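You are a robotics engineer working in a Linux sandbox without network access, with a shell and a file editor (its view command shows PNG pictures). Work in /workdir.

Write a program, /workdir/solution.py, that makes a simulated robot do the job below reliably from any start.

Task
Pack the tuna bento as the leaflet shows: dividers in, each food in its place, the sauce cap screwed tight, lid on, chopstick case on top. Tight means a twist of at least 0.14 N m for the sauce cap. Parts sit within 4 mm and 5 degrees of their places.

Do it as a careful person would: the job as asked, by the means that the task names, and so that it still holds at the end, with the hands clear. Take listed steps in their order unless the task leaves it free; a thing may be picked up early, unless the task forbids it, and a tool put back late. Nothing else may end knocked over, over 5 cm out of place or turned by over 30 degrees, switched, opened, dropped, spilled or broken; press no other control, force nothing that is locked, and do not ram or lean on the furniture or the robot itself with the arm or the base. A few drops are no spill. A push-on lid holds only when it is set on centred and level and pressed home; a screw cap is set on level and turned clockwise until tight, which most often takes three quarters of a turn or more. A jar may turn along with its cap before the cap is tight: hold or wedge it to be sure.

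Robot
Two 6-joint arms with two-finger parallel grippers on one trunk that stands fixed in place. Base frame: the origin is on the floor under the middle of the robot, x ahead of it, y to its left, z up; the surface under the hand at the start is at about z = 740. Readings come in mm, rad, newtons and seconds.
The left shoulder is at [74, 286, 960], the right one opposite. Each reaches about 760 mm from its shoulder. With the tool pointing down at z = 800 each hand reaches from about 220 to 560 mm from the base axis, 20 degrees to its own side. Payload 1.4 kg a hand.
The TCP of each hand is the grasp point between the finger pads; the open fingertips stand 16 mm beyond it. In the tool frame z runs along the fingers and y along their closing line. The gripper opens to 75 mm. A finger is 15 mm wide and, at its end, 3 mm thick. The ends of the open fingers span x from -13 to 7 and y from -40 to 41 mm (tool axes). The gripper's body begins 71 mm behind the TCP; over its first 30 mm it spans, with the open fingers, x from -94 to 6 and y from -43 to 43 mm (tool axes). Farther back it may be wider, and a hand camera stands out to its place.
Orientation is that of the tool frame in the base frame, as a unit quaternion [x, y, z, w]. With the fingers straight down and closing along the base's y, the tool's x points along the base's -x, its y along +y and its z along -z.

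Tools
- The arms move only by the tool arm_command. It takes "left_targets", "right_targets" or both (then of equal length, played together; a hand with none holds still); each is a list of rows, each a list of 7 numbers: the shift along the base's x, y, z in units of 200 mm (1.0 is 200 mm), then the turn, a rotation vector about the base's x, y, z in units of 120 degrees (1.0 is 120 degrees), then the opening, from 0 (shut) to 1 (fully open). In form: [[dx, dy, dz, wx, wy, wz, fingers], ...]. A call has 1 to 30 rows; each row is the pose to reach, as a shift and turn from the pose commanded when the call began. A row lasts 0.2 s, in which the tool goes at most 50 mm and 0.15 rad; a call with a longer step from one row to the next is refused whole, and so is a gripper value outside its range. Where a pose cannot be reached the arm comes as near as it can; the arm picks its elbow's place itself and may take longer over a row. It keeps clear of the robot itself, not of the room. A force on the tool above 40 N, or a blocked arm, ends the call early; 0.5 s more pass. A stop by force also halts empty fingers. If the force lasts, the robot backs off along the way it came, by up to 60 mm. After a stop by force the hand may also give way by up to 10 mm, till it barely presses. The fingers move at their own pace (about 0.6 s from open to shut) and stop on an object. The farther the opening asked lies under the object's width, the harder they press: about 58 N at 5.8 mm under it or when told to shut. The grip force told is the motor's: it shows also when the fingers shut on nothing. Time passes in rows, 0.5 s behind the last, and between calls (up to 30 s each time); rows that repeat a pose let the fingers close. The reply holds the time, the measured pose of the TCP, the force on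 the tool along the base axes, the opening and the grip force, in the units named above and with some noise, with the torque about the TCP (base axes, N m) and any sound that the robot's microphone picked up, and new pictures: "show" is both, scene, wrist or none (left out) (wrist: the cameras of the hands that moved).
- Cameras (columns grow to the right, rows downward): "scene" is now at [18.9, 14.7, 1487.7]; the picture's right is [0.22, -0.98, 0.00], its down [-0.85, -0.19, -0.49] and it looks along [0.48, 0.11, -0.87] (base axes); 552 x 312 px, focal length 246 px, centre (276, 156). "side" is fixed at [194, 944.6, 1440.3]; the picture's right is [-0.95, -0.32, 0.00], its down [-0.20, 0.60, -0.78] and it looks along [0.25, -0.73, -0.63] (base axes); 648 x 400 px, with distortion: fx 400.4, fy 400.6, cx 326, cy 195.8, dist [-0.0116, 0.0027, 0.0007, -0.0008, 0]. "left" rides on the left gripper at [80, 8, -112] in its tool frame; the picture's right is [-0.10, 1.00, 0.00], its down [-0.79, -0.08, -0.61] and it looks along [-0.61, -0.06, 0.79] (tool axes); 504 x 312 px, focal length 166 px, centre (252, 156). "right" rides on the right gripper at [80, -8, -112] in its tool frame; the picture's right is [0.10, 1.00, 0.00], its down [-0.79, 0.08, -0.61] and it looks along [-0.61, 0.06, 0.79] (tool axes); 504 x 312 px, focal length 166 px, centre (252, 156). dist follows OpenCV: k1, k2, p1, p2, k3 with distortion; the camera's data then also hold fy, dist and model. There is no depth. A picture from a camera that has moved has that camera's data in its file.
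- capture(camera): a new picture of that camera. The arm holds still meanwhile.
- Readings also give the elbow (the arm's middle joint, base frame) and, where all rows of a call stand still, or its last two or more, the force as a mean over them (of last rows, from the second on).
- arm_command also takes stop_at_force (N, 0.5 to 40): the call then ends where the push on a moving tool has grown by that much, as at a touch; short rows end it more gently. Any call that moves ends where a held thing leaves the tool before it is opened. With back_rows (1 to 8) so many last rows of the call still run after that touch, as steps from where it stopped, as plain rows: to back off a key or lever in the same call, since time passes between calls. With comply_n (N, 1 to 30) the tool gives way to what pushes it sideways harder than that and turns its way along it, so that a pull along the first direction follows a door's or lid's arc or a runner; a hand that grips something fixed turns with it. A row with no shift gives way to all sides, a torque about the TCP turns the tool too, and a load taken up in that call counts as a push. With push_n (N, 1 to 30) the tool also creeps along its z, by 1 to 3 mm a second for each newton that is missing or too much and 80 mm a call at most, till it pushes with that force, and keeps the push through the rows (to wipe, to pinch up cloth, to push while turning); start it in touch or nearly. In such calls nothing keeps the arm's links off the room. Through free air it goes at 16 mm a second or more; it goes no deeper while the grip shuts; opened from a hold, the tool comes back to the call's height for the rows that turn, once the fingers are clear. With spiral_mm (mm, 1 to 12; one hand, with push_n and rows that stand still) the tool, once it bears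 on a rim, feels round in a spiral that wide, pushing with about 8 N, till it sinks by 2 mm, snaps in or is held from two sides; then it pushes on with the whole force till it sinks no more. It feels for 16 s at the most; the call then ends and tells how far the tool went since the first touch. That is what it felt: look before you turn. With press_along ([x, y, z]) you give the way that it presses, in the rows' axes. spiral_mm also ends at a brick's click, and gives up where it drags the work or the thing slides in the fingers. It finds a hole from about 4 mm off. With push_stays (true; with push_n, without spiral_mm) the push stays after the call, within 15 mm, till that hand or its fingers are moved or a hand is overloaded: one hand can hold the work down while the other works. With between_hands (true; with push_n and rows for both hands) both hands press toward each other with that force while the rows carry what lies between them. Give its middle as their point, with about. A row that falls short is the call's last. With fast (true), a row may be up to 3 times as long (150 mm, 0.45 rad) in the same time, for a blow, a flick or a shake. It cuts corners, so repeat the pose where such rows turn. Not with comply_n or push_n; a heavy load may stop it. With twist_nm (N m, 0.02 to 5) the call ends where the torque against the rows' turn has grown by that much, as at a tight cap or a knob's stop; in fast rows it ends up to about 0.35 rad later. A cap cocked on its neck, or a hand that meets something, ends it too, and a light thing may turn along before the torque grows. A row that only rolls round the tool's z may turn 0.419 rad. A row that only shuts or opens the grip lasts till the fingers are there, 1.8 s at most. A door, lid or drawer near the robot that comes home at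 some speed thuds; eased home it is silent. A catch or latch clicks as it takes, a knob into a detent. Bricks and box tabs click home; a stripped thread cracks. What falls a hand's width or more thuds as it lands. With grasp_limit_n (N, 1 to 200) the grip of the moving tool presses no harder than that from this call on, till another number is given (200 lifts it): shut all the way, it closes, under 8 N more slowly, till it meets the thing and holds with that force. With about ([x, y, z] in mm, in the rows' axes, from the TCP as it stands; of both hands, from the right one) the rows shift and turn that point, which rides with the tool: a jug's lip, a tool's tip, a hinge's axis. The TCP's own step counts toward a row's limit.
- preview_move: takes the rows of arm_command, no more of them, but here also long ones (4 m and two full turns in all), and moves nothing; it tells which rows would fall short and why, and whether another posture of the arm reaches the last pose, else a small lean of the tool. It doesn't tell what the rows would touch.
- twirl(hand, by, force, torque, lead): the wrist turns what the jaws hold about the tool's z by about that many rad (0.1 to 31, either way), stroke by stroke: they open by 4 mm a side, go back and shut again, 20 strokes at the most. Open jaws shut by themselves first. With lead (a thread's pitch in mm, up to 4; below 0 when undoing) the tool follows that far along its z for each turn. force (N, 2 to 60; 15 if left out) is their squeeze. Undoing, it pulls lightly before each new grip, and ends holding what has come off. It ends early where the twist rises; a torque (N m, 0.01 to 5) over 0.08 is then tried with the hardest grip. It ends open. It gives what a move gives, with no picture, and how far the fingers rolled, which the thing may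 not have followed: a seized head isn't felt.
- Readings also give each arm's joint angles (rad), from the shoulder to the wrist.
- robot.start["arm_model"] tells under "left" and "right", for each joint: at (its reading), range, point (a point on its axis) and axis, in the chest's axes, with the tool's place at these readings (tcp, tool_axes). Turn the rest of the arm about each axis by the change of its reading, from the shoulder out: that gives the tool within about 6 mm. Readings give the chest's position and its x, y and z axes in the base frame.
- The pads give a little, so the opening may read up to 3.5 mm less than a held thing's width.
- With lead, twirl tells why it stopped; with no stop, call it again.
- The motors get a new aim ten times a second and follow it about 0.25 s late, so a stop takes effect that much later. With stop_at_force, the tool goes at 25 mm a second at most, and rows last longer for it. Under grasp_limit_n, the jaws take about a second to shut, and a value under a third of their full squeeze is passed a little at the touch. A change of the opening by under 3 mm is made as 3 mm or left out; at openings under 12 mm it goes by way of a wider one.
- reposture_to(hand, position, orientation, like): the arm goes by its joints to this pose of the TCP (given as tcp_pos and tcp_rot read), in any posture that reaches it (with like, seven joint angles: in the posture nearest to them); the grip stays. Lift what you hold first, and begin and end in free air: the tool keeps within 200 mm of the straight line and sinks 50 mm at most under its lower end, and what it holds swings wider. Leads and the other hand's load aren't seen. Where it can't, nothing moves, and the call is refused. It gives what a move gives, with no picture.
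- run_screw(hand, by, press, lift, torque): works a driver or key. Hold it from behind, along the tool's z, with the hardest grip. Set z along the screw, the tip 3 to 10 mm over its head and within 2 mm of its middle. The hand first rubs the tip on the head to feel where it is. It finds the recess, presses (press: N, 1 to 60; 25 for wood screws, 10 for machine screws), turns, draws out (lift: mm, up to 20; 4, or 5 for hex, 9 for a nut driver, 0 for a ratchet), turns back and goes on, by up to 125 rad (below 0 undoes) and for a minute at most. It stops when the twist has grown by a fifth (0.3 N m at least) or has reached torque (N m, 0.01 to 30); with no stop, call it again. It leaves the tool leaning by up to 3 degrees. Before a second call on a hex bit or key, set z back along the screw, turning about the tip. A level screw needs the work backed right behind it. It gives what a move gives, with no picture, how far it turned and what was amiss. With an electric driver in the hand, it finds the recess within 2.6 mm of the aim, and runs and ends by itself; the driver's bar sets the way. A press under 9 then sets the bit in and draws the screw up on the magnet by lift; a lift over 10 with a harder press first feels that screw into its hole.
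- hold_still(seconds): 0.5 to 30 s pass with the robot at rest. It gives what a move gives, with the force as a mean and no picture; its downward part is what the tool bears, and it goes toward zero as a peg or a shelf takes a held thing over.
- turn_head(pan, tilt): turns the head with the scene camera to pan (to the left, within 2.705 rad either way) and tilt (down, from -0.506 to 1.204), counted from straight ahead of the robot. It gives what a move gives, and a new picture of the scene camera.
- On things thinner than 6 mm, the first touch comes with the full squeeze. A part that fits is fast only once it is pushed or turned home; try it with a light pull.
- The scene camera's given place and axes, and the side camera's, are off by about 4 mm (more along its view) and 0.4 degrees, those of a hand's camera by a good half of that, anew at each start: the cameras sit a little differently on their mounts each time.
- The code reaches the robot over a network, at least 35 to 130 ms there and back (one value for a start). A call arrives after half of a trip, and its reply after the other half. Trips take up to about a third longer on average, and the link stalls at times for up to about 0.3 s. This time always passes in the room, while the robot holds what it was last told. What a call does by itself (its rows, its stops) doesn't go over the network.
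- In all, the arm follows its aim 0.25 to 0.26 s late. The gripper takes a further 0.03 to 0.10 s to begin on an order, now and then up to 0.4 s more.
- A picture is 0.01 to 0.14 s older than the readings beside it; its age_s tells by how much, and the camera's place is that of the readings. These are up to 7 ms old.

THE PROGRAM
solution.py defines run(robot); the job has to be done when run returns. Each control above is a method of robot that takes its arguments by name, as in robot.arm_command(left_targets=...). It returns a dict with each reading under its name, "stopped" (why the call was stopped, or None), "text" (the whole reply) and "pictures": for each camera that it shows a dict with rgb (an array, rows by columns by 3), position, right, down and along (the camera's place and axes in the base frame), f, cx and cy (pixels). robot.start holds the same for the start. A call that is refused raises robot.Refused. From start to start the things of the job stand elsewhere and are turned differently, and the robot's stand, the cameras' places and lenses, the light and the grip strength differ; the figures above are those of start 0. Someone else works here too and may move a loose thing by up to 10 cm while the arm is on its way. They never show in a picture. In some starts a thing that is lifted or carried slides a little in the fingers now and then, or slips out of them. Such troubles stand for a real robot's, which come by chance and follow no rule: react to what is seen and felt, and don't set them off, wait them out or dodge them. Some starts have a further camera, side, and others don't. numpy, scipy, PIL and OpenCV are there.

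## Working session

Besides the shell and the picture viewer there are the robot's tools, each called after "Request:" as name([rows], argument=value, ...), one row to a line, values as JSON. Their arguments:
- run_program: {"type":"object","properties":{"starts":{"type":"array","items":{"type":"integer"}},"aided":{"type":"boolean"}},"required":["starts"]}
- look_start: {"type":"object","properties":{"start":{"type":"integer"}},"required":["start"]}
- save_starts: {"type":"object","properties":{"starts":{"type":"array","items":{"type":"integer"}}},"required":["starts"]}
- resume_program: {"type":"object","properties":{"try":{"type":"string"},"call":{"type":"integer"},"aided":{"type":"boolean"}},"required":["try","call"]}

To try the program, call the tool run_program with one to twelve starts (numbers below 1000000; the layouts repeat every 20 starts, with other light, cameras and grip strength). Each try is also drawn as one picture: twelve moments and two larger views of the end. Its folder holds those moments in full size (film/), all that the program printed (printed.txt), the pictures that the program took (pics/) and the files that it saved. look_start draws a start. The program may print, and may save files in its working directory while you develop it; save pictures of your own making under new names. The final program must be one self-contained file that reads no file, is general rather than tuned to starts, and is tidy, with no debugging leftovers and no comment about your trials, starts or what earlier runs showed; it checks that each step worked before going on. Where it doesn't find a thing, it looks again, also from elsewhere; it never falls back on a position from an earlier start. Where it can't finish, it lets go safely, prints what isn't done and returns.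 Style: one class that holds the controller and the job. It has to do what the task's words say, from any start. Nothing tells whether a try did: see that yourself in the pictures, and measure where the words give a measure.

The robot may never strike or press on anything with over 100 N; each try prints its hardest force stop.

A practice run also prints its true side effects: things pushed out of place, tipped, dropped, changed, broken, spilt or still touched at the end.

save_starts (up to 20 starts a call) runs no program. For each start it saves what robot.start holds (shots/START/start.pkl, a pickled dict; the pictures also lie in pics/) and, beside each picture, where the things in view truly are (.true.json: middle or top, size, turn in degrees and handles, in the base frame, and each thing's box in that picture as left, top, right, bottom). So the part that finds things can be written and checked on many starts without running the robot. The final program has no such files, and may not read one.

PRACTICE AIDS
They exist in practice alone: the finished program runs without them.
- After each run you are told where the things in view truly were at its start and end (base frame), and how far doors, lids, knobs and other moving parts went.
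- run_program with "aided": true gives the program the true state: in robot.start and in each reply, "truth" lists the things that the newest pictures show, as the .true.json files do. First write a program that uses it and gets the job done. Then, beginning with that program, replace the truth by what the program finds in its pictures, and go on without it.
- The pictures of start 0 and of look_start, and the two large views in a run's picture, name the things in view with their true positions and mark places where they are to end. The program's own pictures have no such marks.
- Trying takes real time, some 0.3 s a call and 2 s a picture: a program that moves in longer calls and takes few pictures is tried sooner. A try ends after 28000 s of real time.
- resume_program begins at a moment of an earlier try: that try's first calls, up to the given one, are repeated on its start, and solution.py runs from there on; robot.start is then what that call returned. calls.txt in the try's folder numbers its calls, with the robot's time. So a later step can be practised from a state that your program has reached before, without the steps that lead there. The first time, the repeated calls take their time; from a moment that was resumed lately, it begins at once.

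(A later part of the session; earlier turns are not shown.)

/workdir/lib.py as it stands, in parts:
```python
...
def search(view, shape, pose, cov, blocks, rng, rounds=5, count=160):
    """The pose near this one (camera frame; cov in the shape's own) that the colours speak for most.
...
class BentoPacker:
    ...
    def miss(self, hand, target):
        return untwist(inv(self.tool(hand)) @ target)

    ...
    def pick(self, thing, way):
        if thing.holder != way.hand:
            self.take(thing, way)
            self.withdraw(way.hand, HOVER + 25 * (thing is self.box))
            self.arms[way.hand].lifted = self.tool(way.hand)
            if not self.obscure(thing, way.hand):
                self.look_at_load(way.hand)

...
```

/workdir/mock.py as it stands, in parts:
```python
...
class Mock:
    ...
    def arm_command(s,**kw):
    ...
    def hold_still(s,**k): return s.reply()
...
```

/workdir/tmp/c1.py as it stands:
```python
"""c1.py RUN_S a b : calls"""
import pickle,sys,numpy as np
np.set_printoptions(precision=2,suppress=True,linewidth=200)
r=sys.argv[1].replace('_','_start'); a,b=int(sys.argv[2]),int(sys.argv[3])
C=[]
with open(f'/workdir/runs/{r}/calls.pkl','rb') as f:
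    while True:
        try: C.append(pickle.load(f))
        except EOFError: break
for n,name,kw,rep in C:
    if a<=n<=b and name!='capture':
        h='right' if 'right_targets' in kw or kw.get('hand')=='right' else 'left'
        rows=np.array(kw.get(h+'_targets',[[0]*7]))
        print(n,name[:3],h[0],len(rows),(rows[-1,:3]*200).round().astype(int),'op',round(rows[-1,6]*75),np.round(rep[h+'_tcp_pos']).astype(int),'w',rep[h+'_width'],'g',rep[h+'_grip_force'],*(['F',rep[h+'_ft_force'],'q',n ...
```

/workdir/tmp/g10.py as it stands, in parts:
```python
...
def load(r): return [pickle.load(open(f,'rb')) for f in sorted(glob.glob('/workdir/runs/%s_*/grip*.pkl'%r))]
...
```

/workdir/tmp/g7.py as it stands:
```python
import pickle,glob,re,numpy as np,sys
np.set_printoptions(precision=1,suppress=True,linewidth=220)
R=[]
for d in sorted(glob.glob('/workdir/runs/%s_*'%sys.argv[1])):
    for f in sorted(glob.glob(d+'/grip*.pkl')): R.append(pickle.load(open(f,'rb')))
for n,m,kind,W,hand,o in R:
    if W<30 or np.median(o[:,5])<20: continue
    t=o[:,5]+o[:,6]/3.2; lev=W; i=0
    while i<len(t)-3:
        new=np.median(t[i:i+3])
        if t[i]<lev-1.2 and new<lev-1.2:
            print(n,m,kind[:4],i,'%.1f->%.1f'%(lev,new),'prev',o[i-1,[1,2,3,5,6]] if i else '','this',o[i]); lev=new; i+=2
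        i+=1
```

```bash
cd /workdir && python tmp/c1.py 057_628 576 642; echo; python tmp/c1.py 057_632 398 428;  echo; python tmp/c1.py 057_632 478 492
```

```text
577 arm l 6 [-13   5 -54] op 62 [415 -63 770] w 59.8 g 0.1  
579 arm l 3 [9 0 5] op 62 [416 -62 770] w 59.8 g 0.0  
580 arm l 3 [-3 -5  2] op 62 [420 -67 774] w 62.8 g 0.0  
581 arm l 3 [-5  3  0] op 62 [419 -67 775] w 59.8 g 0.0  
582 arm l 3 [3 6 0] op 62 [419 -65 774] w 59.8 g 0.0  
583 arm l 1 [ 2 -3  4] op 62 [419 -65 774] w 60.2 g 0.1  
585 arm l 1 [0 0 0] op 41 [419 -65 774] w 42.0 g 1.1  1
586 arm l 8 [ 5 -3 76] op 41 [423 -69 821] w 41.0 g 0.1 stopped in r 
587 hol l 1 [0 0 0] op 0 [423 -69 821] w 41.0 g 0.0  
588 rep l 1 [0 0 0] op 0 [423 -69 820] w 41.0 g 0.0  
589 arm l 7 [ 1  2 66] op 41 [424 -68 876] w 41.0 g 0.1  
590 arm l 30 [-286  606  205] op 75 [ 141  545 1096] w 75.0 g 0.2  
591 arm l 3 [0 0 0] op 75 [ 141  544 1095] w 75.0 g 0.0  
592 rep r 1 [0 0 0] op 0 [ 278 -333 1214] w 75.0 g 0.1  
593 arm r 20 [ 204  284 -410] op 75 [476 -55 811] w 75.0 g 0.1  
595 arm r 21 [-10  26   2] op 75 [474 -23 818] w 75.0 g 0.1  
598 arm r 9 [-45 -44  31] op 46 [424 -70 827] w 45.0 g 0.0  
600 arm r 6 [ -4  -9 -55] op 46 [423 -72 797] w 45.0 g 0.0  
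602 arm r 6 [  0  -1 -25] op 46 [425 -72 772] w 45.0 g 0.3  
604 arm r 1 [0 0 0] op 25 [422 -75 768] w 25.0 g 5.3  1
605 arm r 8 [ 9  4 83] op 25 [423 -75 823] w 25.0 g 5.2  
606 arm r 28 [-10   4 -24] op 25 [420 -65 822] w 25.0 g 4.4  
608 arm r 7 [ -6   3 -53] op 25 [419 -64 777] w 25.0 g 5.0  
609 arm r 1 [2 1 5] op 25 [419 -64 778] w 25.0 g 5.2  
610 arm r 4 [ -4   0 -12] op 25 [419 -62 770] w 25.0 g 4.8  
611 arm r 3 [0 0 0] op 45 [419 -62 770] w 45.0 g 0.0  
612 arm r 8 [10  7 87] op 45 [419 -63 824] w 45.0 g 0.1  
614 arm r 19 [-150 -278  363] op 75 [ 277 -333 1215] w 75.0 g 0.1  
615 arm l 30 [ 284 -609 -275] op 62 [420 -69 830] w 63.0 g 0.0  
616 arm l 1 [0 0 0] op 62 [422 -70 830] w 60.0 g 0.0  
619 arm l 6 [  2  11 -42] op 62 [424 -67 792] w 60.0 g 0.1  
622 arm l 3 [ 2 -1 13] op 62 [428 -69 803] w 63.0 g 1.6  
623 arm l 3 [ 2  3 -1] op 62 [424 -63 795] w 60.0 g 0.1  
624 arm l 3 [ 3 -1  0] op 62 [426 -63 796] w 63.0 g 0.1  
625 arm l 1 [-3 -1  0] op 62 [427 -64 797] w 59.8 g 0.1  
627 arm l 5 [ -5  -2 -27] op 62 [425 -64 770] w 60.0 g 0.0  
629 arm l 3 [ 1 -1  7] op 62 [427 -66 777] w 63.0 g 0.0  
630 arm l 3 [-4  3 -4] op 62 [422 -61 771] w 62.0 g 0.1  
631 arm l 3 [ 7 -7  8] op 62 [423 -62 771] w 62.0 g 0.1  
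632 arm l 3 [ 0 -2  2] op 62 [431 -71 782] w 62.0 g 0.1  
633 arm l 3 [-1  9 -6] op 62 [426 -65 775] w 62.0 g 0.0  
635 arm l 1 [0 0 0] op 41 [426 -65 775] w 40.0 g 0.0  1
636 arm l 2 [0 0 0] op 41 [426 -65 775] w 40.0 g 0.1  1
637 arm l 3 [0 0 0] op 48 [425 -66 776] w 48.0 g 0.1  
638 arm l 1 [0 0 0] op 39 [425 -66 775] w 38.2 g 1.7  1
639 arm l 8 [-1  0 51] op 39 [426 -65 827] w 38.2 g 1.2  
640 arm l 30 [ 92 234  35] op 39 [512 169 841] w 38.2 g 1.9  
641 arm l 19 [ 18 143   0] op 39 [531 310 845] w 38.2 g 1.5  

398 arm l 5 [ -6  -2 -22] op 64 [361  11 775] w 61.8 g 0.1  
400 arm l 3 [-4 -4  0] op 64 [359  10 773] w 61.8 g 0.0  
402 arm l 1 [0 0 0] op 43 [358  10 772] w 43.8 g 0.7  1
403 arm l 2 [0 0 0] op 43 [358  10 772] w 43.8 g 1.1  1
404 arm l 8 [10 -4 84] op 43 [359  12 829] w 43.8 g 0.5  
405 arm l 30 [144 350 -10] op 43 [444 146 845] w 43.2 g 0.0 stopped in r 
406 hol l 1 [0 0 0] op 0 [444 146 845] w 43.2 g 0.1  
407 rep l 1 [0 0 0] op 0 [443 146 845] w 43.2 g 0.1  
408 arm l 9 [ 41   3 -46] op 75 [478 146 807] w 75.0 g 0.0  
410 arm l 16 [ 5 24 -4] op 75 [493 171 803] w 75.0 g 0.0  
412 arm l 21 [-44 -29  42] op 64 [445 144 829] w 63.0 g 0.1  
414 arm l 6 [-10  -2 -61] op 64 [445 141 792] w 63.0 g 0.1  
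416 arm l 5 [  1   4 -18] op 64 [445 142 773] w 63.0 g 0.1  
418 arm l 3 [-5  5  1] op 64 [442 144 772] w 63.0 g 0.2  
420 arm l 1 [0 0 0] op 43 [441 145 771] w 41.1 g 0.0  1
421 arm l 2 [0 0 0] op 43 [441 145 771] w 41.1 g 0.0  1
422 arm l 3 [0 0 0] op 49 [440 145 771] w 48.9 g 0.0  
423 arm l 1 [0 0 0] op 40 [440 145 771] w 39.3 g 1.5  1
424 arm l 8 [14 -6 82] op 40 [441 146 828] w 39.3 g 1.6  
425 arm l 30 [ 60 190  -8] op 40 [505 332 842] w 39.3 g 1.9  
426 arm l 14 [ 9 75  5] op 40 [513 409 842] w 39.3 g 1.7  

479 arm l 5 [ -2   0 -21] op 62 [360  10 777] w 62.7 g 0.2  
481 arm l 1 [0 0 0] op 41 [359  11 774] w 41.7 g 6.9  1
482 arm l 8 [ 9 -6 83] op 41 [359  11 774] w 39.6 g 10.4 stopped in r 
483 rep l 1 [0 0 0] op 0 [359  11 775] w 39.6 g 9.6  
484 arm l 7 [ 7  1 71] op 41 [360  12 830] w 39.6 g 10.3  
485 arm l 23 [161 353 -10] op 41 [529 359 844] w 39.6 g 9.4  
487 arm l 5 [ -2  -2 -29] op 41 [530 359 821] w 39.6 g 9.7  
489 arm l 7 [ -1   0 -31] op 41 [530 359 792] w 39.6 g 9.9  
491 arm l 4 [ 0 -3 -7] op 41 [530 358 786] w 39.6 g 10.2  
```

```bash
cd /workdir && cat > solution.py <<'E'
def run(robot):
    robot.hold_still(seconds=0.5)
E
sed -n 415,424p runs/057_start632/calls.txt | cut -c1-200; sed -n 630,638p runs/057_start628/calls.txt | cut -c1-200; grep -c . runs/057_start632/printed.txt; grep -h 'slipped' runs/057_*/log.txt runs/052_*/log.txt | sort | uniq -c
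```

```text
415 765.6 s capture
416 767.2 s arm_command
417 767.3 s capture
418 768.5 s arm_command
419 768.6 s capture
420 770.6 s arm_command
421 772.2 s arm_command
422 773.6 s arm_command
423 774.8 s arm_command
424 777.0 s arm_command
630 1079.9 s arm_command
631 1081.1 s arm_command
632 1082.3 s arm_command
633 1083.5 s arm_command
634 1083.5 s capture
635 1085.6 s arm_command
636 1086.5 s arm_command
637 1088.3 s arm_command
638 1089.5 s arm_command
1
      1 box: the case slipped out of the fingers
      1 box: the lid slipped out of the fingers
      1 placing the case: the case slipped out of the fingers
      1 placing the ginger cup: the ginger cup slipped out of the fingers
      1 placing the lid: the lid slipped out of the fingers
      1 placing the omelette: the omelette slipped out of the fingers
      7 placing the rice ball: the rice ball slipped out of the fingers
      3 placing the roll: the roll slipped out of the fingers
      3 placing the tuna: the tuna slipped out of the fingers
```

Request:
resume_program(try="057_start632", call=419)

```text
start 632: the program ran to its end; ended at 770 s after 1 calls; force stops 0; side effects: bento tuna2 broken; picture: runs/058_start632/film.png
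truly, at the start (base frame, mm): bento box middle [570.0, 120.0, 777.0], turned -90.0 degrees; long divider middle [443.0, 120.0, 767.0], turned -90.0 degrees; bento lid middle [555.0, 468.0, 761.0], turned 12.0 degrees; short divider middle [405.0, 120.0, 767.0], turned -90.0 degrees; short divider middle [367.0, 120.0, 767.0], turned -90.0 degrees; rice ball middle [685.0, -145.0, 760.0], turned -133.0 degrees; omelette slice middle [597.0, -209.0, 761.0], turned 122.0 degrees; cucumber roll middle [325.0, 71.0, 757.0], turned 162.0 degrees; rice ball middle [686.0, -312.0, 754.0], turned -4.0 degrees; omelette slice middle [653.0, -246.0, 761.0], turned -180.0 degrees; cucumber roll middle [450.0, -139.0, 762.0], turned -90.0 degrees; seared tuna slice middle [356.0, -44.0, 758.0], turned -120.0 degrees; seared tuna slice middle [500.0, -194.0, 758.0], turned 51.0 degrees; seared tuna slice middle [507.0, -300.0, 758.0], turned 5.0 degrees; bean cup middle [452.0, -302.0, 763.0], turned -126.0 degrees; ginger cup middle [520.0, -86.0, 763.0], turned -64.0 degrees
truly, at the end (base frame, mm): bento box middle [472.0, 405.0, 777.0], turned -75.0 degrees; long divider middle [472.0, 404.0, 777.0], turned -75.0 degrees; bento lid middle [416.0, 703.0, 751.0], turned 90.0 degrees; short divider middle [462.0, 444.0, 777.0], turned 14.0 degrees; short divider middle [483.0, 365.0, 777.0], turned 15.0 degrees; rice ball middle [686.0, -145.0, 760.0], turned -134.0 degrees; omelette slice middle [597.0, -209.0, 761.0], turned 122.0 degrees; cucumber roll middle [325.0, 71.0, 757.0], turned 163.0 degrees; rice ball middle [686.0, -312.0, 754.0], turned -4.0 degrees; omelette slice middle [653.0, -246.0, 761.0], turned -180.0 degrees; cucumber roll middle [450.0, -139.0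, 762.0], turned -90.0 degrees; seared tuna slice middle [507.0, 438.0, 768.0], turned -76.0 degrees; seared tuna slice middle [520.0, 391.0, 768.0], turned 105.0 degrees; seared tuna slice middle [446.0, 143.0, 758.0], turned -26.0 degrees; bean cup middle [452.0, -302.0, 763.0], turned -126.0 degrees; ginger cup middle [520.0, -86.0, 763.0], turned -64.0 degrees
```

Request:
resume_program(try="057_start632", call=404)

```text
start 632: the program ran to its end; ended at 744 s after 1 calls; force stops 0; side effects: bento tuna2 is still touched; picture: runs/059_start632/film.png
truly, at the start (base frame, mm): bento box middle [570.0, 120.0, 777.0], turned -90.0 degrees; long divider middle [443.0, 120.0, 767.0], turned -90.0 degrees; bento lid middle [555.0, 468.0, 761.0], turned 12.0 degrees; short divider middle [405.0, 120.0, 767.0], turned -90.0 degrees; short divider middle [367.0, 120.0, 767.0], turned -90.0 degrees; rice ball middle [685.0, -145.0, 760.0], turned -133.0 degrees; omelette slice middle [597.0, -209.0, 761.0], turned 122.0 degrees; cucumber roll middle [325.0, 71.0, 757.0], turned 162.0 degrees; rice ball middle [686.0, -312.0, 754.0], turned -4.0 degrees; omelette slice middle [653.0, -246.0, 761.0], turned -180.0 degrees; cucumber roll middle [450.0, -139.0, 762.0], turned -90.0 degrees; seared tuna slice middle [356.0, -44.0, 758.0], turned -120.0 degrees; seared tuna slice middle [500.0, -194.0, 758.0], turned 51.0 degrees; seared tuna slice middle [507.0, -300.0, 758.0], turned 5.0 degrees; bean cup middle [452.0, -302.0, 763.0], turned -126.0 degrees; ginger cup middle [520.0, -86.0, 763.0], turned -64.0 degrees
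truly, at the end (base frame, mm): bento box middle [472.0, 405.0, 777.0], turned -75.0 degrees; long divider middle [472.0, 404.0, 777.0], turned -75.0 degrees; bento lid middle [416.0, 703.0, 751.0], turned 90.0 degrees; short divider middle [462.0, 444.0, 777.0], turned 14.0 degrees; short divider middle [483.0, 365.0, 777.0], turned 15.0 degrees; rice ball middle [686.0, -145.0, 760.0], turned -134.0 degrees; omelette slice middle [597.0, -209.0, 761.0], turned 122.0 degrees; cucumber roll middle [325.0, 71.0, 757.0], turned 163.0 degrees; rice ball middle [686.0, -312.0, 754.0], turned -4.0 degrees; omelette slice middle [653.0, -246.0, 761.0], turned -180.0 degrees; cucumber roll middle [450.0, -139.0, 762.0], turned -90.0 degrees; seared tuna slice middle [507.0, 438.0, 768.0], turned -76.0 degrees; seared tuna slice middle [520.0, 391.0, 768.0], turned 105.0 degrees; seared tuna slice middle [363.0, 13.0, 814.0], turned 0.0 degrees; bean cup middle [452.0, -302.0, 763.0], turned -126.0 degrees; ginger cup middle [520.0, -86.0, 763.0], turned -64.0 degrees
```

```bash
cd /workdir && cat exp/g7.py; cat > tmp/n1.py <<'E'
"""n1.py RUN : tender grips' histories"""
import pickle,sys,glob,re,numpy as np
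for r in sorted(glob.glob(f'/workdir/runs/{sys.argv[1]}_*')):
    C=[]
    with open(r+'/calls.pkl','rb') as f:
        while True:
            try: C.append(pickle.load(f))
            except EOFError: break
    C={c[0]:c for c in C}; kind=None
    for l in open(r+'/log.txt'):
        m=re.match(r'\[(\d+)\].*PICK (\S+) (left|right)',l)
        if 'PICK' in l: kind=(m[2],m[3],int(m[1])) if m else None
        m=re.match(r'\[(\d+)\].*grasp miss',l)
        if m and kind and kind[0] in('tuna','omelette'):
            h=kind[1]; n=min(k for k in range(kind[2],int(m[1])+1) if k in C and 'grasp_limit_n' in C[k][2]); op0=C[n][2][h+'_targets'][-1][6]*75; out=[]; last=None
            for k in range(n,n+60):
                if k not in C or C[k][1]!='arm_command' or h+'_targets' not in C[k][2]: continue
                op=C[k][2][h+'_targets'][-1][6]*75; rep=C[k][3]
                if op>op0+3 and k>int(m[1]): break
                w=rep[h+'_width']; g=rep[h+'_grip_force']
                out.append((f'{w-op0:+.1f}:' if w!=last else '')+f'{g:.0f}'*(g>=1.5)+f'{g:.1f}'*(g<1.5)+'!'*bool(rep['stopped'])); last=w
            print(r[-3:],n,kind[0][0],h[0],f'{op0:.1f}',' '.join(out[:9]))
E
python tmp/n1.py 057
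```

```text
class Done(Exception): pass
def experiment(s):
    s.quiet=True; go(s,'survey'); seen={}
    def grasp(hand,th,g):
        arm=s.arms[hand]; lim=[24,12][seen.get(th.kind[-3:],0)]; seen[th.kind[-3:]]=1; out=[]
        for l in (1.2,1.2,lim,lim,1.2,1.2):
            s.fingers(hand,0,grasp_limit_n=l); out.append('%.1f/%.1f'%(arm.width,arm.squeeze)); s.fingers(hand,g.opening)
        print('GRIP',th.kind,s.where(th)[:3,3],g.width,lim,*out); raise Done
    s.grasp=grasp
    for th in s.of('rice ball')+s.of('roll')+s.of('ginger cup')+s.of('bean cup'):
        try:
            if th.pose is None: continue
            ways=[w for w in [s.plan(h,th,lambda g:(s.where(th)[None],np.array([0.])),False,12) for h in ['right','left']] if w]
            if not ways: continue
            w=min(ways,key=lambda w:w.cost); s.take(th,w)
        except Done: s.withdraw(w.hand)
        except RuntimeError as e: print(e); s.setbacks=0; s.back_off()
607 472 t l 42.8 +0.4:2 2 2 2 2 2 1.2 2 2
607 510 t l 42.8 -0.8:5 5 5 6 5 5 5 6 6
607 546 t l 42.8 -0.8:6 6 5 5 5 6 6 5 5
607 585 t l 42.8 -0.7:5 5 5 6 5 5 5 6 6
607 615 t r 42.8 -0.2:3 4 4 4 4 4 4 3 3
607 649 t l 42.8 -0.8:6 6 5 6 5 6 5 6 6
607 680 o r 24.8 +0.9:1.3 +1.1:2 2 0.9 2 +1.2:2 +1.1:2 +0.9:1.4
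607 703 o l 40.8 +0.5:2 1.4 2 2 2 2 2 2 2
607 742 o l 40.8 -0.2:4 4 4 4 4 4 4
607 766 o r 24.8 +1.1:1.3 +0.6:2! 3 3 3 3 3 3 4
607 797 o l 40.8 +0.2:3 +0.3:3 3 3 3 2 3 3 3
607 829 o l 40.8 -0.8:6 6 6 6 5 5 5
620 296 t r 42.8 +0.5:1.3 1.4 2 2 1.0 2
620 313 t l 42.8 -0.4:5 4 4 4 4 4 4 4 4
620 346 t r 20.8 +0.6:2 2 2 3 2 2 2
620 368 t l 42.8 -0.8:5 5 5 6 5 5 6 5 5
620 406 t r 20.8 +0.6:2 2 2 2 3 2
620 427 t l 42.8 +0.3:2 2 3 2 2 2 3
620 454 o r 40.8 -0.3:8 -1.4:10! 9 9 9 9 9
620 476 o l 40.8 -0.9:6 6 6 6 6 6 7 6 6
620 506 o l 40.8 +0.5:1.2 2 1.3 2 2 2 2
620 533 o r 24.8 +0.1:5 5 5 5 5 5 5
620 551 o l 40.8 +0.2:10 -1.4:10! 9 8 9 9 9 9 9
621 246 t l 42.8 +0.1:4 4 4 4 4 4 5 4 4
621 290 t r 20.8 +0.3:6 5 6 6 6 6
621 311 t l 42.8 +0.4:2 3 3 3 3 3 2 2 2
621 351 t r 42.8 -0.2:4 4 4 4 4 4
621 371 t l 42.8 -0.6:6 6 5 6 7 6 6 7 6
621 416 o l 40.8 +1.1:1.1 2 1.4 2 2 1.2 1.3 2
621 444 o r 40.8 +1.1:0.6 0.0 +9.0:0.0 -0.2:4 5 5 5 4 5
621 465 o l 40.8 -0.2:4 5 4 5 4 4 4 4 4
626 236 t r 20.8 +0.0:5! 6 5 6 5 5
626 255 t l 42.8 -0.4:3 -0.2:4 3 3 3 3 3 3 3
626 285 t r 20.8 +0.0:5 6 5 5 5 6
626 303 t l 42.8 -0.5:4 4 4 4 4 4 4 4 4
626 342 t r 20.8 +0.0:6 6 6 6 6 6
626 363 t l 42.8 -0.8:5 6 6 5 5 6 5 5 5
626 395 t l 42.8 -0.4:3 -0.2:3 3 3 3 3 3 3 3
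626 427 o r 24.8 +1.0:0.7 0.5 +9.0:0.0 +0.5:3 3 2 3 3 2
626 452 o l 40.8 +0.1:3 2 2 2 3 2 3 2 2
626 489 o r 40.8 +1.1:0.2 +0.4:2 +0.3:2 2 2 2 2
626 513 o l 40.8 -0.9:6 6 6 6 6 6 5 6 6
628 313 t r 42.8 -0.3:4 4 3 3 3 3
628 335 t l 42.8 -0.3:3 3 3 3 4 4 3 4 3
628 362 t r 42.8 +0.2:2 2 2 2 2 2
628 380 t l 42.8 +0.2:2 2 2 2 2 2 2 2 2
628 414 t l 42.8 -0.3:4 4 3 3 4 4 4 3 3
628 438 t r 20.8 +0.2:5 5! 5 5 5 5 5
628 462 t l 42.8 +1.0:0.5 2 0.6 0.9 1.0 1.2 1.2 0.9 1.1
628 500 o r 24.8 +0.0:6 6 6 5 6 6 6
628 519 o l 40.8 +1.0:0.7 0.8 +9.0:0.0 +0.4:3 2 2 2 2 2
628 556 o r 40.8 +0.2:2 1.4 2 2 2 +0.4:3
628 585 o l 40.8 +1.2:1.1 +0.2:0.1! 0.1
628 604 o r 24.8 +0.2:5 5 4 5 5 5
628 635 o l 40.8 -0.8:0.0 0.1 +7.2:0.1 -2.6:2 1.2 2 2 2 2
629 263 t r 20.8 +0.7:3 3 3 3 2 3
629 284 t l 42.8 -0.3:4 4 4 4 4 4 3 4 4
629 312 t r 42.8 -0.3:3 3 4 4 4 4 4
629 333 t l 42.8 +1.2:1.0 2 1.1 1.0 1.1 1.2 2 1.2 0.9
629 363 t r 20.8 +1.0:0.6 1.0 +9.2:0.1 +0.7:4 3 3 3 3 3
629 393 t l 42.8 +0.9:0.8 +1.2:2 2 2 2 2 2 2 2
629 438 o r 24.8 -0.4:8 9 8 9 9 9
629 462 o l 40.8 +0.6:2 2 2 2 2 2 2 2 2
629 499 o r 24.8 +0.0:6 7 7 7 7
629 518 o l 40.8 -0.8:11 -1.2:10! 10 10 10 10 9 10 9
630 258 t r 20.8 +0.1:6 6 5 5 5 5
630 281 t l 42.8 -0.1:4 4 4 3 3 4 4 3 4
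630 329 t r 20.8 -0.1:8 9 8 9 9 9 9
630 351 t l 42.8 -0.8:6 6 6 5 6 6 6 5 6
630 400 t r 42.8 +1.2:0.9 1.1 -0.1:0.1! 0.0
630 427 t r 42.8 +1.0:0.3 0.9 +8.9:0.0 +0.3:2 2 2 2 2 2
630 459 t l 42.8 -0.8:5 6 5 5 5 5 5 5 6
630 510 o r 40.8 +0.3:2 3 2 2 2 3 2 2
630 529 o l 40.8 +0.3:2 2 2 2 2 2 2
630 562 o r 24.8 -0.4:8 8 8 8 8 8 8 8
630 582 o l 40.8 -0.8:7 6 7 7 6 6 6 7 6
632 286 t l 42.8 -0.2:4 4 4 4 4 5 5 4 5
632 315 t r 42.8 -0.2:4 3 4 4 4
632 339 t l 42.8 +1.0:0.9 1.3 1.0 1.2 1.3 0.6 0.7 1.0 0.7
632 381 t r 42.8 -0.2:4 5 5 5 4
632 402 t l 42.8 +1.0:0.7 1.1 0.5 +0.4:0.0!
632 420 t l 42.8 -1.7:0.0 0.0 +6.1:0.0 -3.5:2 2 2 2 2 1.4
632 462 o r 24.8 +0.4:4 4 4 4 4 3
632 481 o l 40.8 +0.9:7 -1.2:10! 10 9 10 10 10
632 513 o r 40.8 +1.2:0.6 0.9 +9.0:0.1 +0.0:4 4 5 4 5 4
632 536 o l 40.8 -0.3:5 5 6 5 5 6 5 5 5
633 314 t l 42.8 -0.1:4 4 4 4 4 4 4 4 4
633 349 t l 42.8 +0.4:3 3 3 3 3 3 3 3 3
633 390 t r 20.8 +0.3:6 6 6 7 6 6
633 414 t l 42.8 -0.8:6 6 7 6 7 6 6 6 6
633 443 t r 20.8 +0.3:6 6 7 6 6 6
633 464 t l 42.8 -0.6:7 -0.8:6 6 6 6 6 6 6 6
633 500 o r 24.8 -0.3:9 9 9 9 9 9
633 517 o l 40.8 +0.5:3 2 3 3 3 2 2 2 3
633 566 o r 40.8 +1.0:1.0 1.1 0.6 0.8 0.8 1.1 1.0
633 584 o l 40.8 +1.0:0.4 +0.5:2! 2 3 2 2 3 2 2
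634 280 t r 42.8 +0.6:1.4 2 2 2 2 2
634 297 t l 42.8 -0.2:4 4 4 3 3 3 4 3 4
634 330 t r 20.8 +0.2:5 5 4 5 5 6
634 348 t l 42.8 -0.5:4 4 4 4 3 4 4 4 4
634 392 t r 42.8 -0.2:3 3 3 3 3 3 3
634 410 t l 42.8 -0.2:3 3 3 3 4 3 3 3 3
634 445 o r 40.8 +0.4:2 2 2 2 2 2 2
634 463 o l 40.8 +0.4:2 2 2 2 2 2 2 3 2
634 498 o r 24.8 +0.1:4 4! 4 5 4 4 4
634 519 o l 40.8 -0.5:5 5 5 5 4 4 5 5
635 308 t r 42.8 +0.5:1.3 2 2 1.3 1.2 1.4 2 2
635 335 t l 42.8 +0.5:2 2 2 2 0.9 2 2 1.2 1.4
635 380 t r 42.8 -0.6:6 6 6 6 6 6 6
635 402 t l 42.8 -0.6:6 6 6 6 5 5 6 6 6
635 436 t r 20.8 +0.1:6 6 5 6 6 5
635 473 t l 42.8 -0.6:7 6 5 5 6 6 6 6 6
635 514 o r 40.8 -0.1:4 4 4 4 3
635 531 o l 40.8 +0.6:1.3 1.2 1.3 2 1.4 2 2 2 2
635 573 o r 24.8 +0.3:3 3 3 4 4 4
635 602 o l 40.8 -0.5:5 5 5 5 4 5 5 4 5
639 270 t r 42.8 -0.2:3 4 4 3 3 3 4
639 292 t l 42.8 +0.3:2 2 2 2 1.4 2 2 2 2
639 323 t r 20.8 +0.2:6! 6 6 5 6 6 5
639 348 t l 42.8 -0.2:3 4 3 3 3 4 4 3 3
639 377 t r 42.8 -0.8:5! 5 5 5 5 6
639 403 t l 42.8 +0.3:2 2 3 2 2 2 2 2 2
639 437 o r 40.8 -0.2:4 3 3 4 4 4 3
639 461 o l 40.8 +0.4:2 2 2 2 2 2 2 1.2 2
639 493 o r 40.8 +0.4:3 2 2 3 2 3 2
639 515 o l 40.8 +0.4:1.4 2 2 2 2 2 1.2 2 2
```

```bash
cd /workdir && cat > solution.py <<'E'
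def run(robot):
    robot.arm_command(left_targets=[[0,0,.1,0,0,0,42.8/75]]*3)
    r=robot.arm_command(left_targets=[[0,0,0,0,0,0,60/75]]*5)
    print(r['left_tcp_pos'],r['left_width'],r['text'][-200:])
E
```

```text
(no output)
```

Request:
resume_program(try="057_start632", call=404)

```text
start 632: the program ran to its end; ended at 745 s after 2 calls; force stops 0; side effects: none; picture: runs/060_start632/film.png
truly, at the start (base frame, mm): bento box middle [570.0, 120.0, 777.0], turned -90.0 degrees; long divider middle [443.0, 120.0, 767.0], turned -90.0 degrees; bento lid middle [555.0, 468.0, 761.0], turned 12.0 degrees; short divider middle [405.0, 120.0, 767.0], turned -90.0 degrees; short divider middle [367.0, 120.0, 767.0], turned -90.0 degrees; rice ball middle [685.0, -145.0, 760.0], turned -133.0 degrees; omelette slice middle [597.0, -209.0, 761.0], turned 122.0 degrees; cucumber roll middle [325.0, 71.0, 757.0], turned 162.0 degrees; rice ball middle [686.0, -312.0, 754.0], turned -4.0 degrees; omelette slice middle [653.0, -246.0, 761.0], turned -180.0 degrees; cucumber roll middle [450.0, -139.0, 762.0], turned -90.0 degrees; seared tuna slice middle [356.0, -44.0, 758.0], turned -120.0 degrees; seared tuna slice middle [500.0, -194.0, 758.0], turned 51.0 degrees; seared tuna slice middle [507.0, -300.0, 758.0], turned 5.0 degrees; bean cup middle [452.0, -302.0, 763.0], turned -126.0 degrees; ginger cup middle [520.0, -86.0, 763.0], turned -64.0 degrees
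truly, at the end (base frame, mm): bento box middle [472.0, 405.0, 777.0], turned -75.0 degrees; long divider middle [472.0, 404.0, 777.0], turned -75.0 degrees; bento lid middle [416.0, 703.0, 751.0], turned 90.0 degrees; short divider middle [462.0, 444.0, 777.0], turned 14.0 degrees; short divider middle [483.0, 365.0, 777.0], turned 15.0 degrees; rice ball middle [686.0, -145.0, 760.0], turned -134.0 degrees; omelette slice middle [597.0, -209.0, 761.0], turned 122.0 degrees; cucumber roll middle [325.0, 71.0, 757.0], turned 163.0 degrees; rice ball middle [686.0, -312.0, 754.0], turned -4.0 degrees; omelette slice middle [653.0, -246.0, 761.0], turned -180.0 degrees; cucumber roll middle [450.0, -139.0, 762.0], turned -90.0 degrees; seared tuna slice middle [507.0, 438.0, 768.0], turned -76.0 degrees; seared tuna slice middle [520.0, 391.0, 768.0], turned 105.0 degrees; seared tuna slice middle [364.0, 12.0, 758.0], turned 0.0 degrees; bean cup middle [452.0, -302.0, 763.0], turned -126.0 degrees; ginger cup middle [520.0, -86.0, 763.0], turned -64.0 degrees
[361.0, 11.1, 850.5] 59.7 201.8]
left joints allow a turn about the tool's z of: [2.793, -1.396]
chest position: [0.1, -0.0, 960.1]
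chest axes: [[1.0, 0.0, 0.0], [0.0, 1.0, 0.0], [0.0, 0.0, 1.0]]
head pan, tilt: [0.099, 1.049]
```

```bash
cd /workdir && cat > tmp/r1.py <<'E'
import pickle,sys
C={}
with open('/workdir/runs/057_start632/calls.pkl','rb') as f:
    while True:
        try: c=pickle.load(f); C[c[0]]=c
        except EOFError: break
rows=C[405][2]['left_targets'][:int(sys.argv[1])]
print(C[405][3]['text'][:900])
open('/workdir/solution.py','w').write(f'''def run(robot):
    r=robot.arm_command(left_targets={rows})
    print(r['t'],r['left_tcp_pos'],r['left_width'],r['left_grip_force'],r['stopped'])
    for k in range(4):
        r=robot.hold_still(seconds=0.5); print(r['t'],r['left_width'],r['left_grip_force'],r['stopped'])
''')
E
python tmp/r1.py 11
```

```text
t: 746.4
left_tcp_pos: [443.5, 146.2, 845.1]
left_tcp_rot: [0.239, 0.971, -0.003, -0.004]
left_ft_force: [-1.1, 1.5, -0.2]
left_torque: [-0.01, -0.01, 0.0]
left_width: 43.2
left_grip_force: 0.0
left_joint angles: [0.387, 0.817, 0.0, 1.215, 1.115, 1.562, -0.096]
left_elbow: [257.0, 220.1, 1141.0]
right_tcp_pos: [277.8, -332.3, 1210.1]
right_tcp_rot: [0.071, 0.908, -0.032, 0.412]
right_ft_force: [0.2, 0.5, 0.1]
right_torque: [0.02, -0.02, -0.02]
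right_width: 74.7
right_grip_force: 0.0
right_joint angles: [-0.141, -0.412, 0.0, 1.309, 1.393, 1.581, 0.01]
right_elbow: [-24.9, -287.9, 1202.0]
left joints allow a turn about the tool's z of: [1.92, -2.094]
chest position: [0.1, -0.0, 960.1]
chest axes: [[1.0, 0.0, 0.0], [0.0, 1.0, 0.0], [0.0, 0.0, 1.0]]
head pan, tilt: [0.099, 1.049]
stopped in row 15 (left hand): the held thing left the tool; the commanded pose is now the measured one
```

Request:
resume_program(try="057_start632", call=404)

```text
start 632: the program ran to its end; ended at 749 s after 5 calls; force stops 0; side effects: bento tuna2 is still touched; bento tuna2 does not stay where it was left; picture: runs/061_start632/film.png
truly, at the start (base frame, mm): bento box middle [570.0, 120.0, 777.0], turned -90.0 degrees; long divider middle [443.0, 120.0, 767.0], turned -90.0 degrees; bento lid middle [555.0, 468.0, 761.0], turned 12.0 degrees; short divider middle [405.0, 120.0, 767.0], turned -90.0 degrees; short divider middle [367.0, 120.0, 767.0], turned -90.0 degrees; rice ball middle [685.0, -145.0, 760.0], turned -133.0 degrees; omelette slice middle [597.0, -209.0, 761.0], turned 122.0 degrees; cucumber roll middle [325.0, 71.0, 757.0], turned 162.0 degrees; rice ball middle [686.0, -312.0, 754.0], turned -4.0 degrees; omelette slice middle [653.0, -246.0, 761.0], turned -180.0 degrees; cucumber roll middle [450.0, -139.0, 762.0], turned -90.0 degrees; seared tuna slice middle [356.0, -44.0, 758.0], turned -120.0 degrees; seared tuna slice middle [500.0, -194.0, 758.0], turned 51.0 degrees; seared tuna slice middle [507.0, -300.0, 758.0], turned 5.0 degrees; bean cup middle [452.0, -302.0, 763.0], turned -126.0 degrees; ginger cup middle [520.0, -86.0, 763.0], turned -64.0 degrees
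truly, at the end (base frame, mm): bento box middle [472.0, 405.0, 777.0], turned -75.0 degrees; long divider middle [472.0, 404.0, 777.0], turned -75.0 degrees; bento lid middle [416.0, 703.0, 751.0], turned 90.0 degrees; short divider middle [462.0, 444.0, 777.0], turned 14.0 degrees; short divider middle [483.0, 365.0, 777.0], turned 15.0 degrees; rice ball middle [686.0, -145.0, 760.0], turned -134.0 degrees; omelette slice middle [597.0, -209.0, 761.0], turned 122.0 degrees; cucumber roll middle [325.0, 71.0, 757.0], turned 163.0 degrees; rice ball middle [686.0, -312.0, 754.0], turned -4.0 degrees; omelette slice middle [653.0, -246.0, 761.0], turned -180.0 degrees; cucumber roll middle [450.0, -139.0, 762.0], turned -90.0 degrees; seared tuna slice middle [507.0, 438.0, 768.0], turned -76.0 degrees; seared tuna slice middle [520.0, 391.0, 768.0], turned 105.0 degrees; seared tuna slice middle [428.0, 109.0, 832.0], turned -21.0 degrees; bean cup middle [452.0, -302.0, 763.0], turned -126.0 degrees; ginger cup middle [520.0, -86.0, 763.0], turned -64.0 degrees
745.2 [424.7, 110.5, 845.0] 43.8 0.2 None
746.2 43.8 0.8 None
747.3 43.8 0.8 None
748.4 43.8 0.5 None
749.5 43.8 0.4 None
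```

```bash
cd /workdir && grep -n 'SQUEEZE\|TENDER' src/*.py | head; cat > tmp/n2.py <<'E'
"""slips against grip force"""
import sys,glob,re,collections,numpy as np
D=collections.defaultdict(list)
for r in sorted(sum([glob.glob(f'/workdir/runs/{a}_*') for a in sys.argv[1:]],[])):
    cur=None
    for l in open(r+'/log.txt'):
        m=re.search(r'PICK (.*?) (left|right) .*askew (\d+) open \d+/(\d+)',l)
        if m: pick=m.groups(); cur=None
        m=re.search(r'^\[(\d+)\].*grasp miss.*width (\S+) force (\S+)',l)
        if m: cur=[float(m[3]),0,r[-7:],int(m[1]),pick[2],pick[3],m[2]]; D[pick[0]].append(cur)
        if 'slipped out' in l and cur: cur[1]=1; cur=None
for k,v in D.items():
    f=np.array([x[0] for x in v]); print(k,len(v),'force q',np.percentile(f,[5,25,50,75,95]).round(1),'slips',[(x[0],x[2],x[3],'ask'+x[4],x[5]+'/'+x[6]) for x in v if x[1]])
E
python tmp/n2.py 052 057
```

```text
src/18_grips.py:20:SQUEEZE = {'box': 58, 'divided box': 58, 'long divider': 58, 'short divider': 58, 'lid': 30, 'case': 25, 'pot': 15,
src/18_grips.py:22:SOFT_SQUEEZE = 1.2
src/18_grips.py:23:TENDER = ('tuna', 'omelette')
src/20_class.py:110:        slack = lambda: thing.kind in TENDER and arm.squeeze < 0.35
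src/35_hands.py:278:        width = (self.nip(hand, grip) if thing.kind in TENDER
src/35_hands.py:279:                 else self.fingers(hand, 0, grasp_limit_n=SQUEEZE.get(thing.kind, SOFT_SQUEEZE)))
src/35_hands.py:280:        give = 5 if thing.kind in SQUEEZE else 9
lid 43 force q [26.9 28.2 28.7 29.3 30.6] slips [(28.8, 'tart620', 114, 'ask0', '33/35.1'), (28.1, 'tart633', 1131, 'ask0', '33/35.3')]
case 47 force q [20.4 21.3 22.  23.  25.1] slips [(22.6, 'tart601', 1115, 'ask13', '22/23.7'), (22.7, 'tart606', 116, 'ask0', '22/21.4')]
box 23 force q [50.  54.2 56.5 57.9 59.8] slips []
long divider 23 force q [49.9 53.9 57.1 57.8 59.9] slips []
short divider 46 force q [49.9 53.6 56.6 57.9 59.9] slips []
tuna 138 force q [1.4 2.5 3.8 5.3 6.5] slips [(2.2, 'tart604', 314, 'ask0', '22/21.6'), (1.1, 'tart630', 401, 'ask0', '44/44.0'), (1.1, 'tart632', 403, 'ask0', '44/43.8')]
omelette 95 force q [1.2 2.1 3.9 5.4 8.5] slips [(1.1, 'tart628', 585, 'ask0', '42/42.0')]
rice ball 132 force q [1.3 2.2 4.2 5.5 7. ] slips [(4.8, 'tart601', 507, 'ask0', '31/29.8'), (1.3, 'tart604', 641, 'ask0', '48/47.3'), (2.2, 'tart606', 570, 'ask0', '31/30.4'), (2.2, 'tart606', 698, 'ask33', '31/36.3'), (1.6, 'tart626', 562, 'ask1', '31/31.0'), (4.9, 'tart626', 633, 'ask29', '31/34.5'), (3.8, 'tart635', 643, 'ask11', '31/32.7')]
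ginger cup 36 force q [1.9 4.5 5.3 5.8 6.1] slips [(3.4, 'tart628', 841, 'ask0', '35/35.5')]
bean cup 37 force q [1.  1.7 3.7 5.  5.6] slips []
roll 68 force q [0.7 1.1 1.6 2.3 5. ] slips [(1.1, 'tart601', 726, 'ask0', '32/30.9'), (1.1, 'tart617', 779, 'ask0', '32/30.9'), (0.9, 'tart630', 975, 'ask0', '32/30.1')]
pot 34 force q [ 9.1  9.6 10.5 12.7 14.2] slips []
cap 34 force q [39.4 40.6 43.  44.4 50.2] slips []
closed pot 6 force q [25.8 26.  27.2 29.2 30.8] slips []
```

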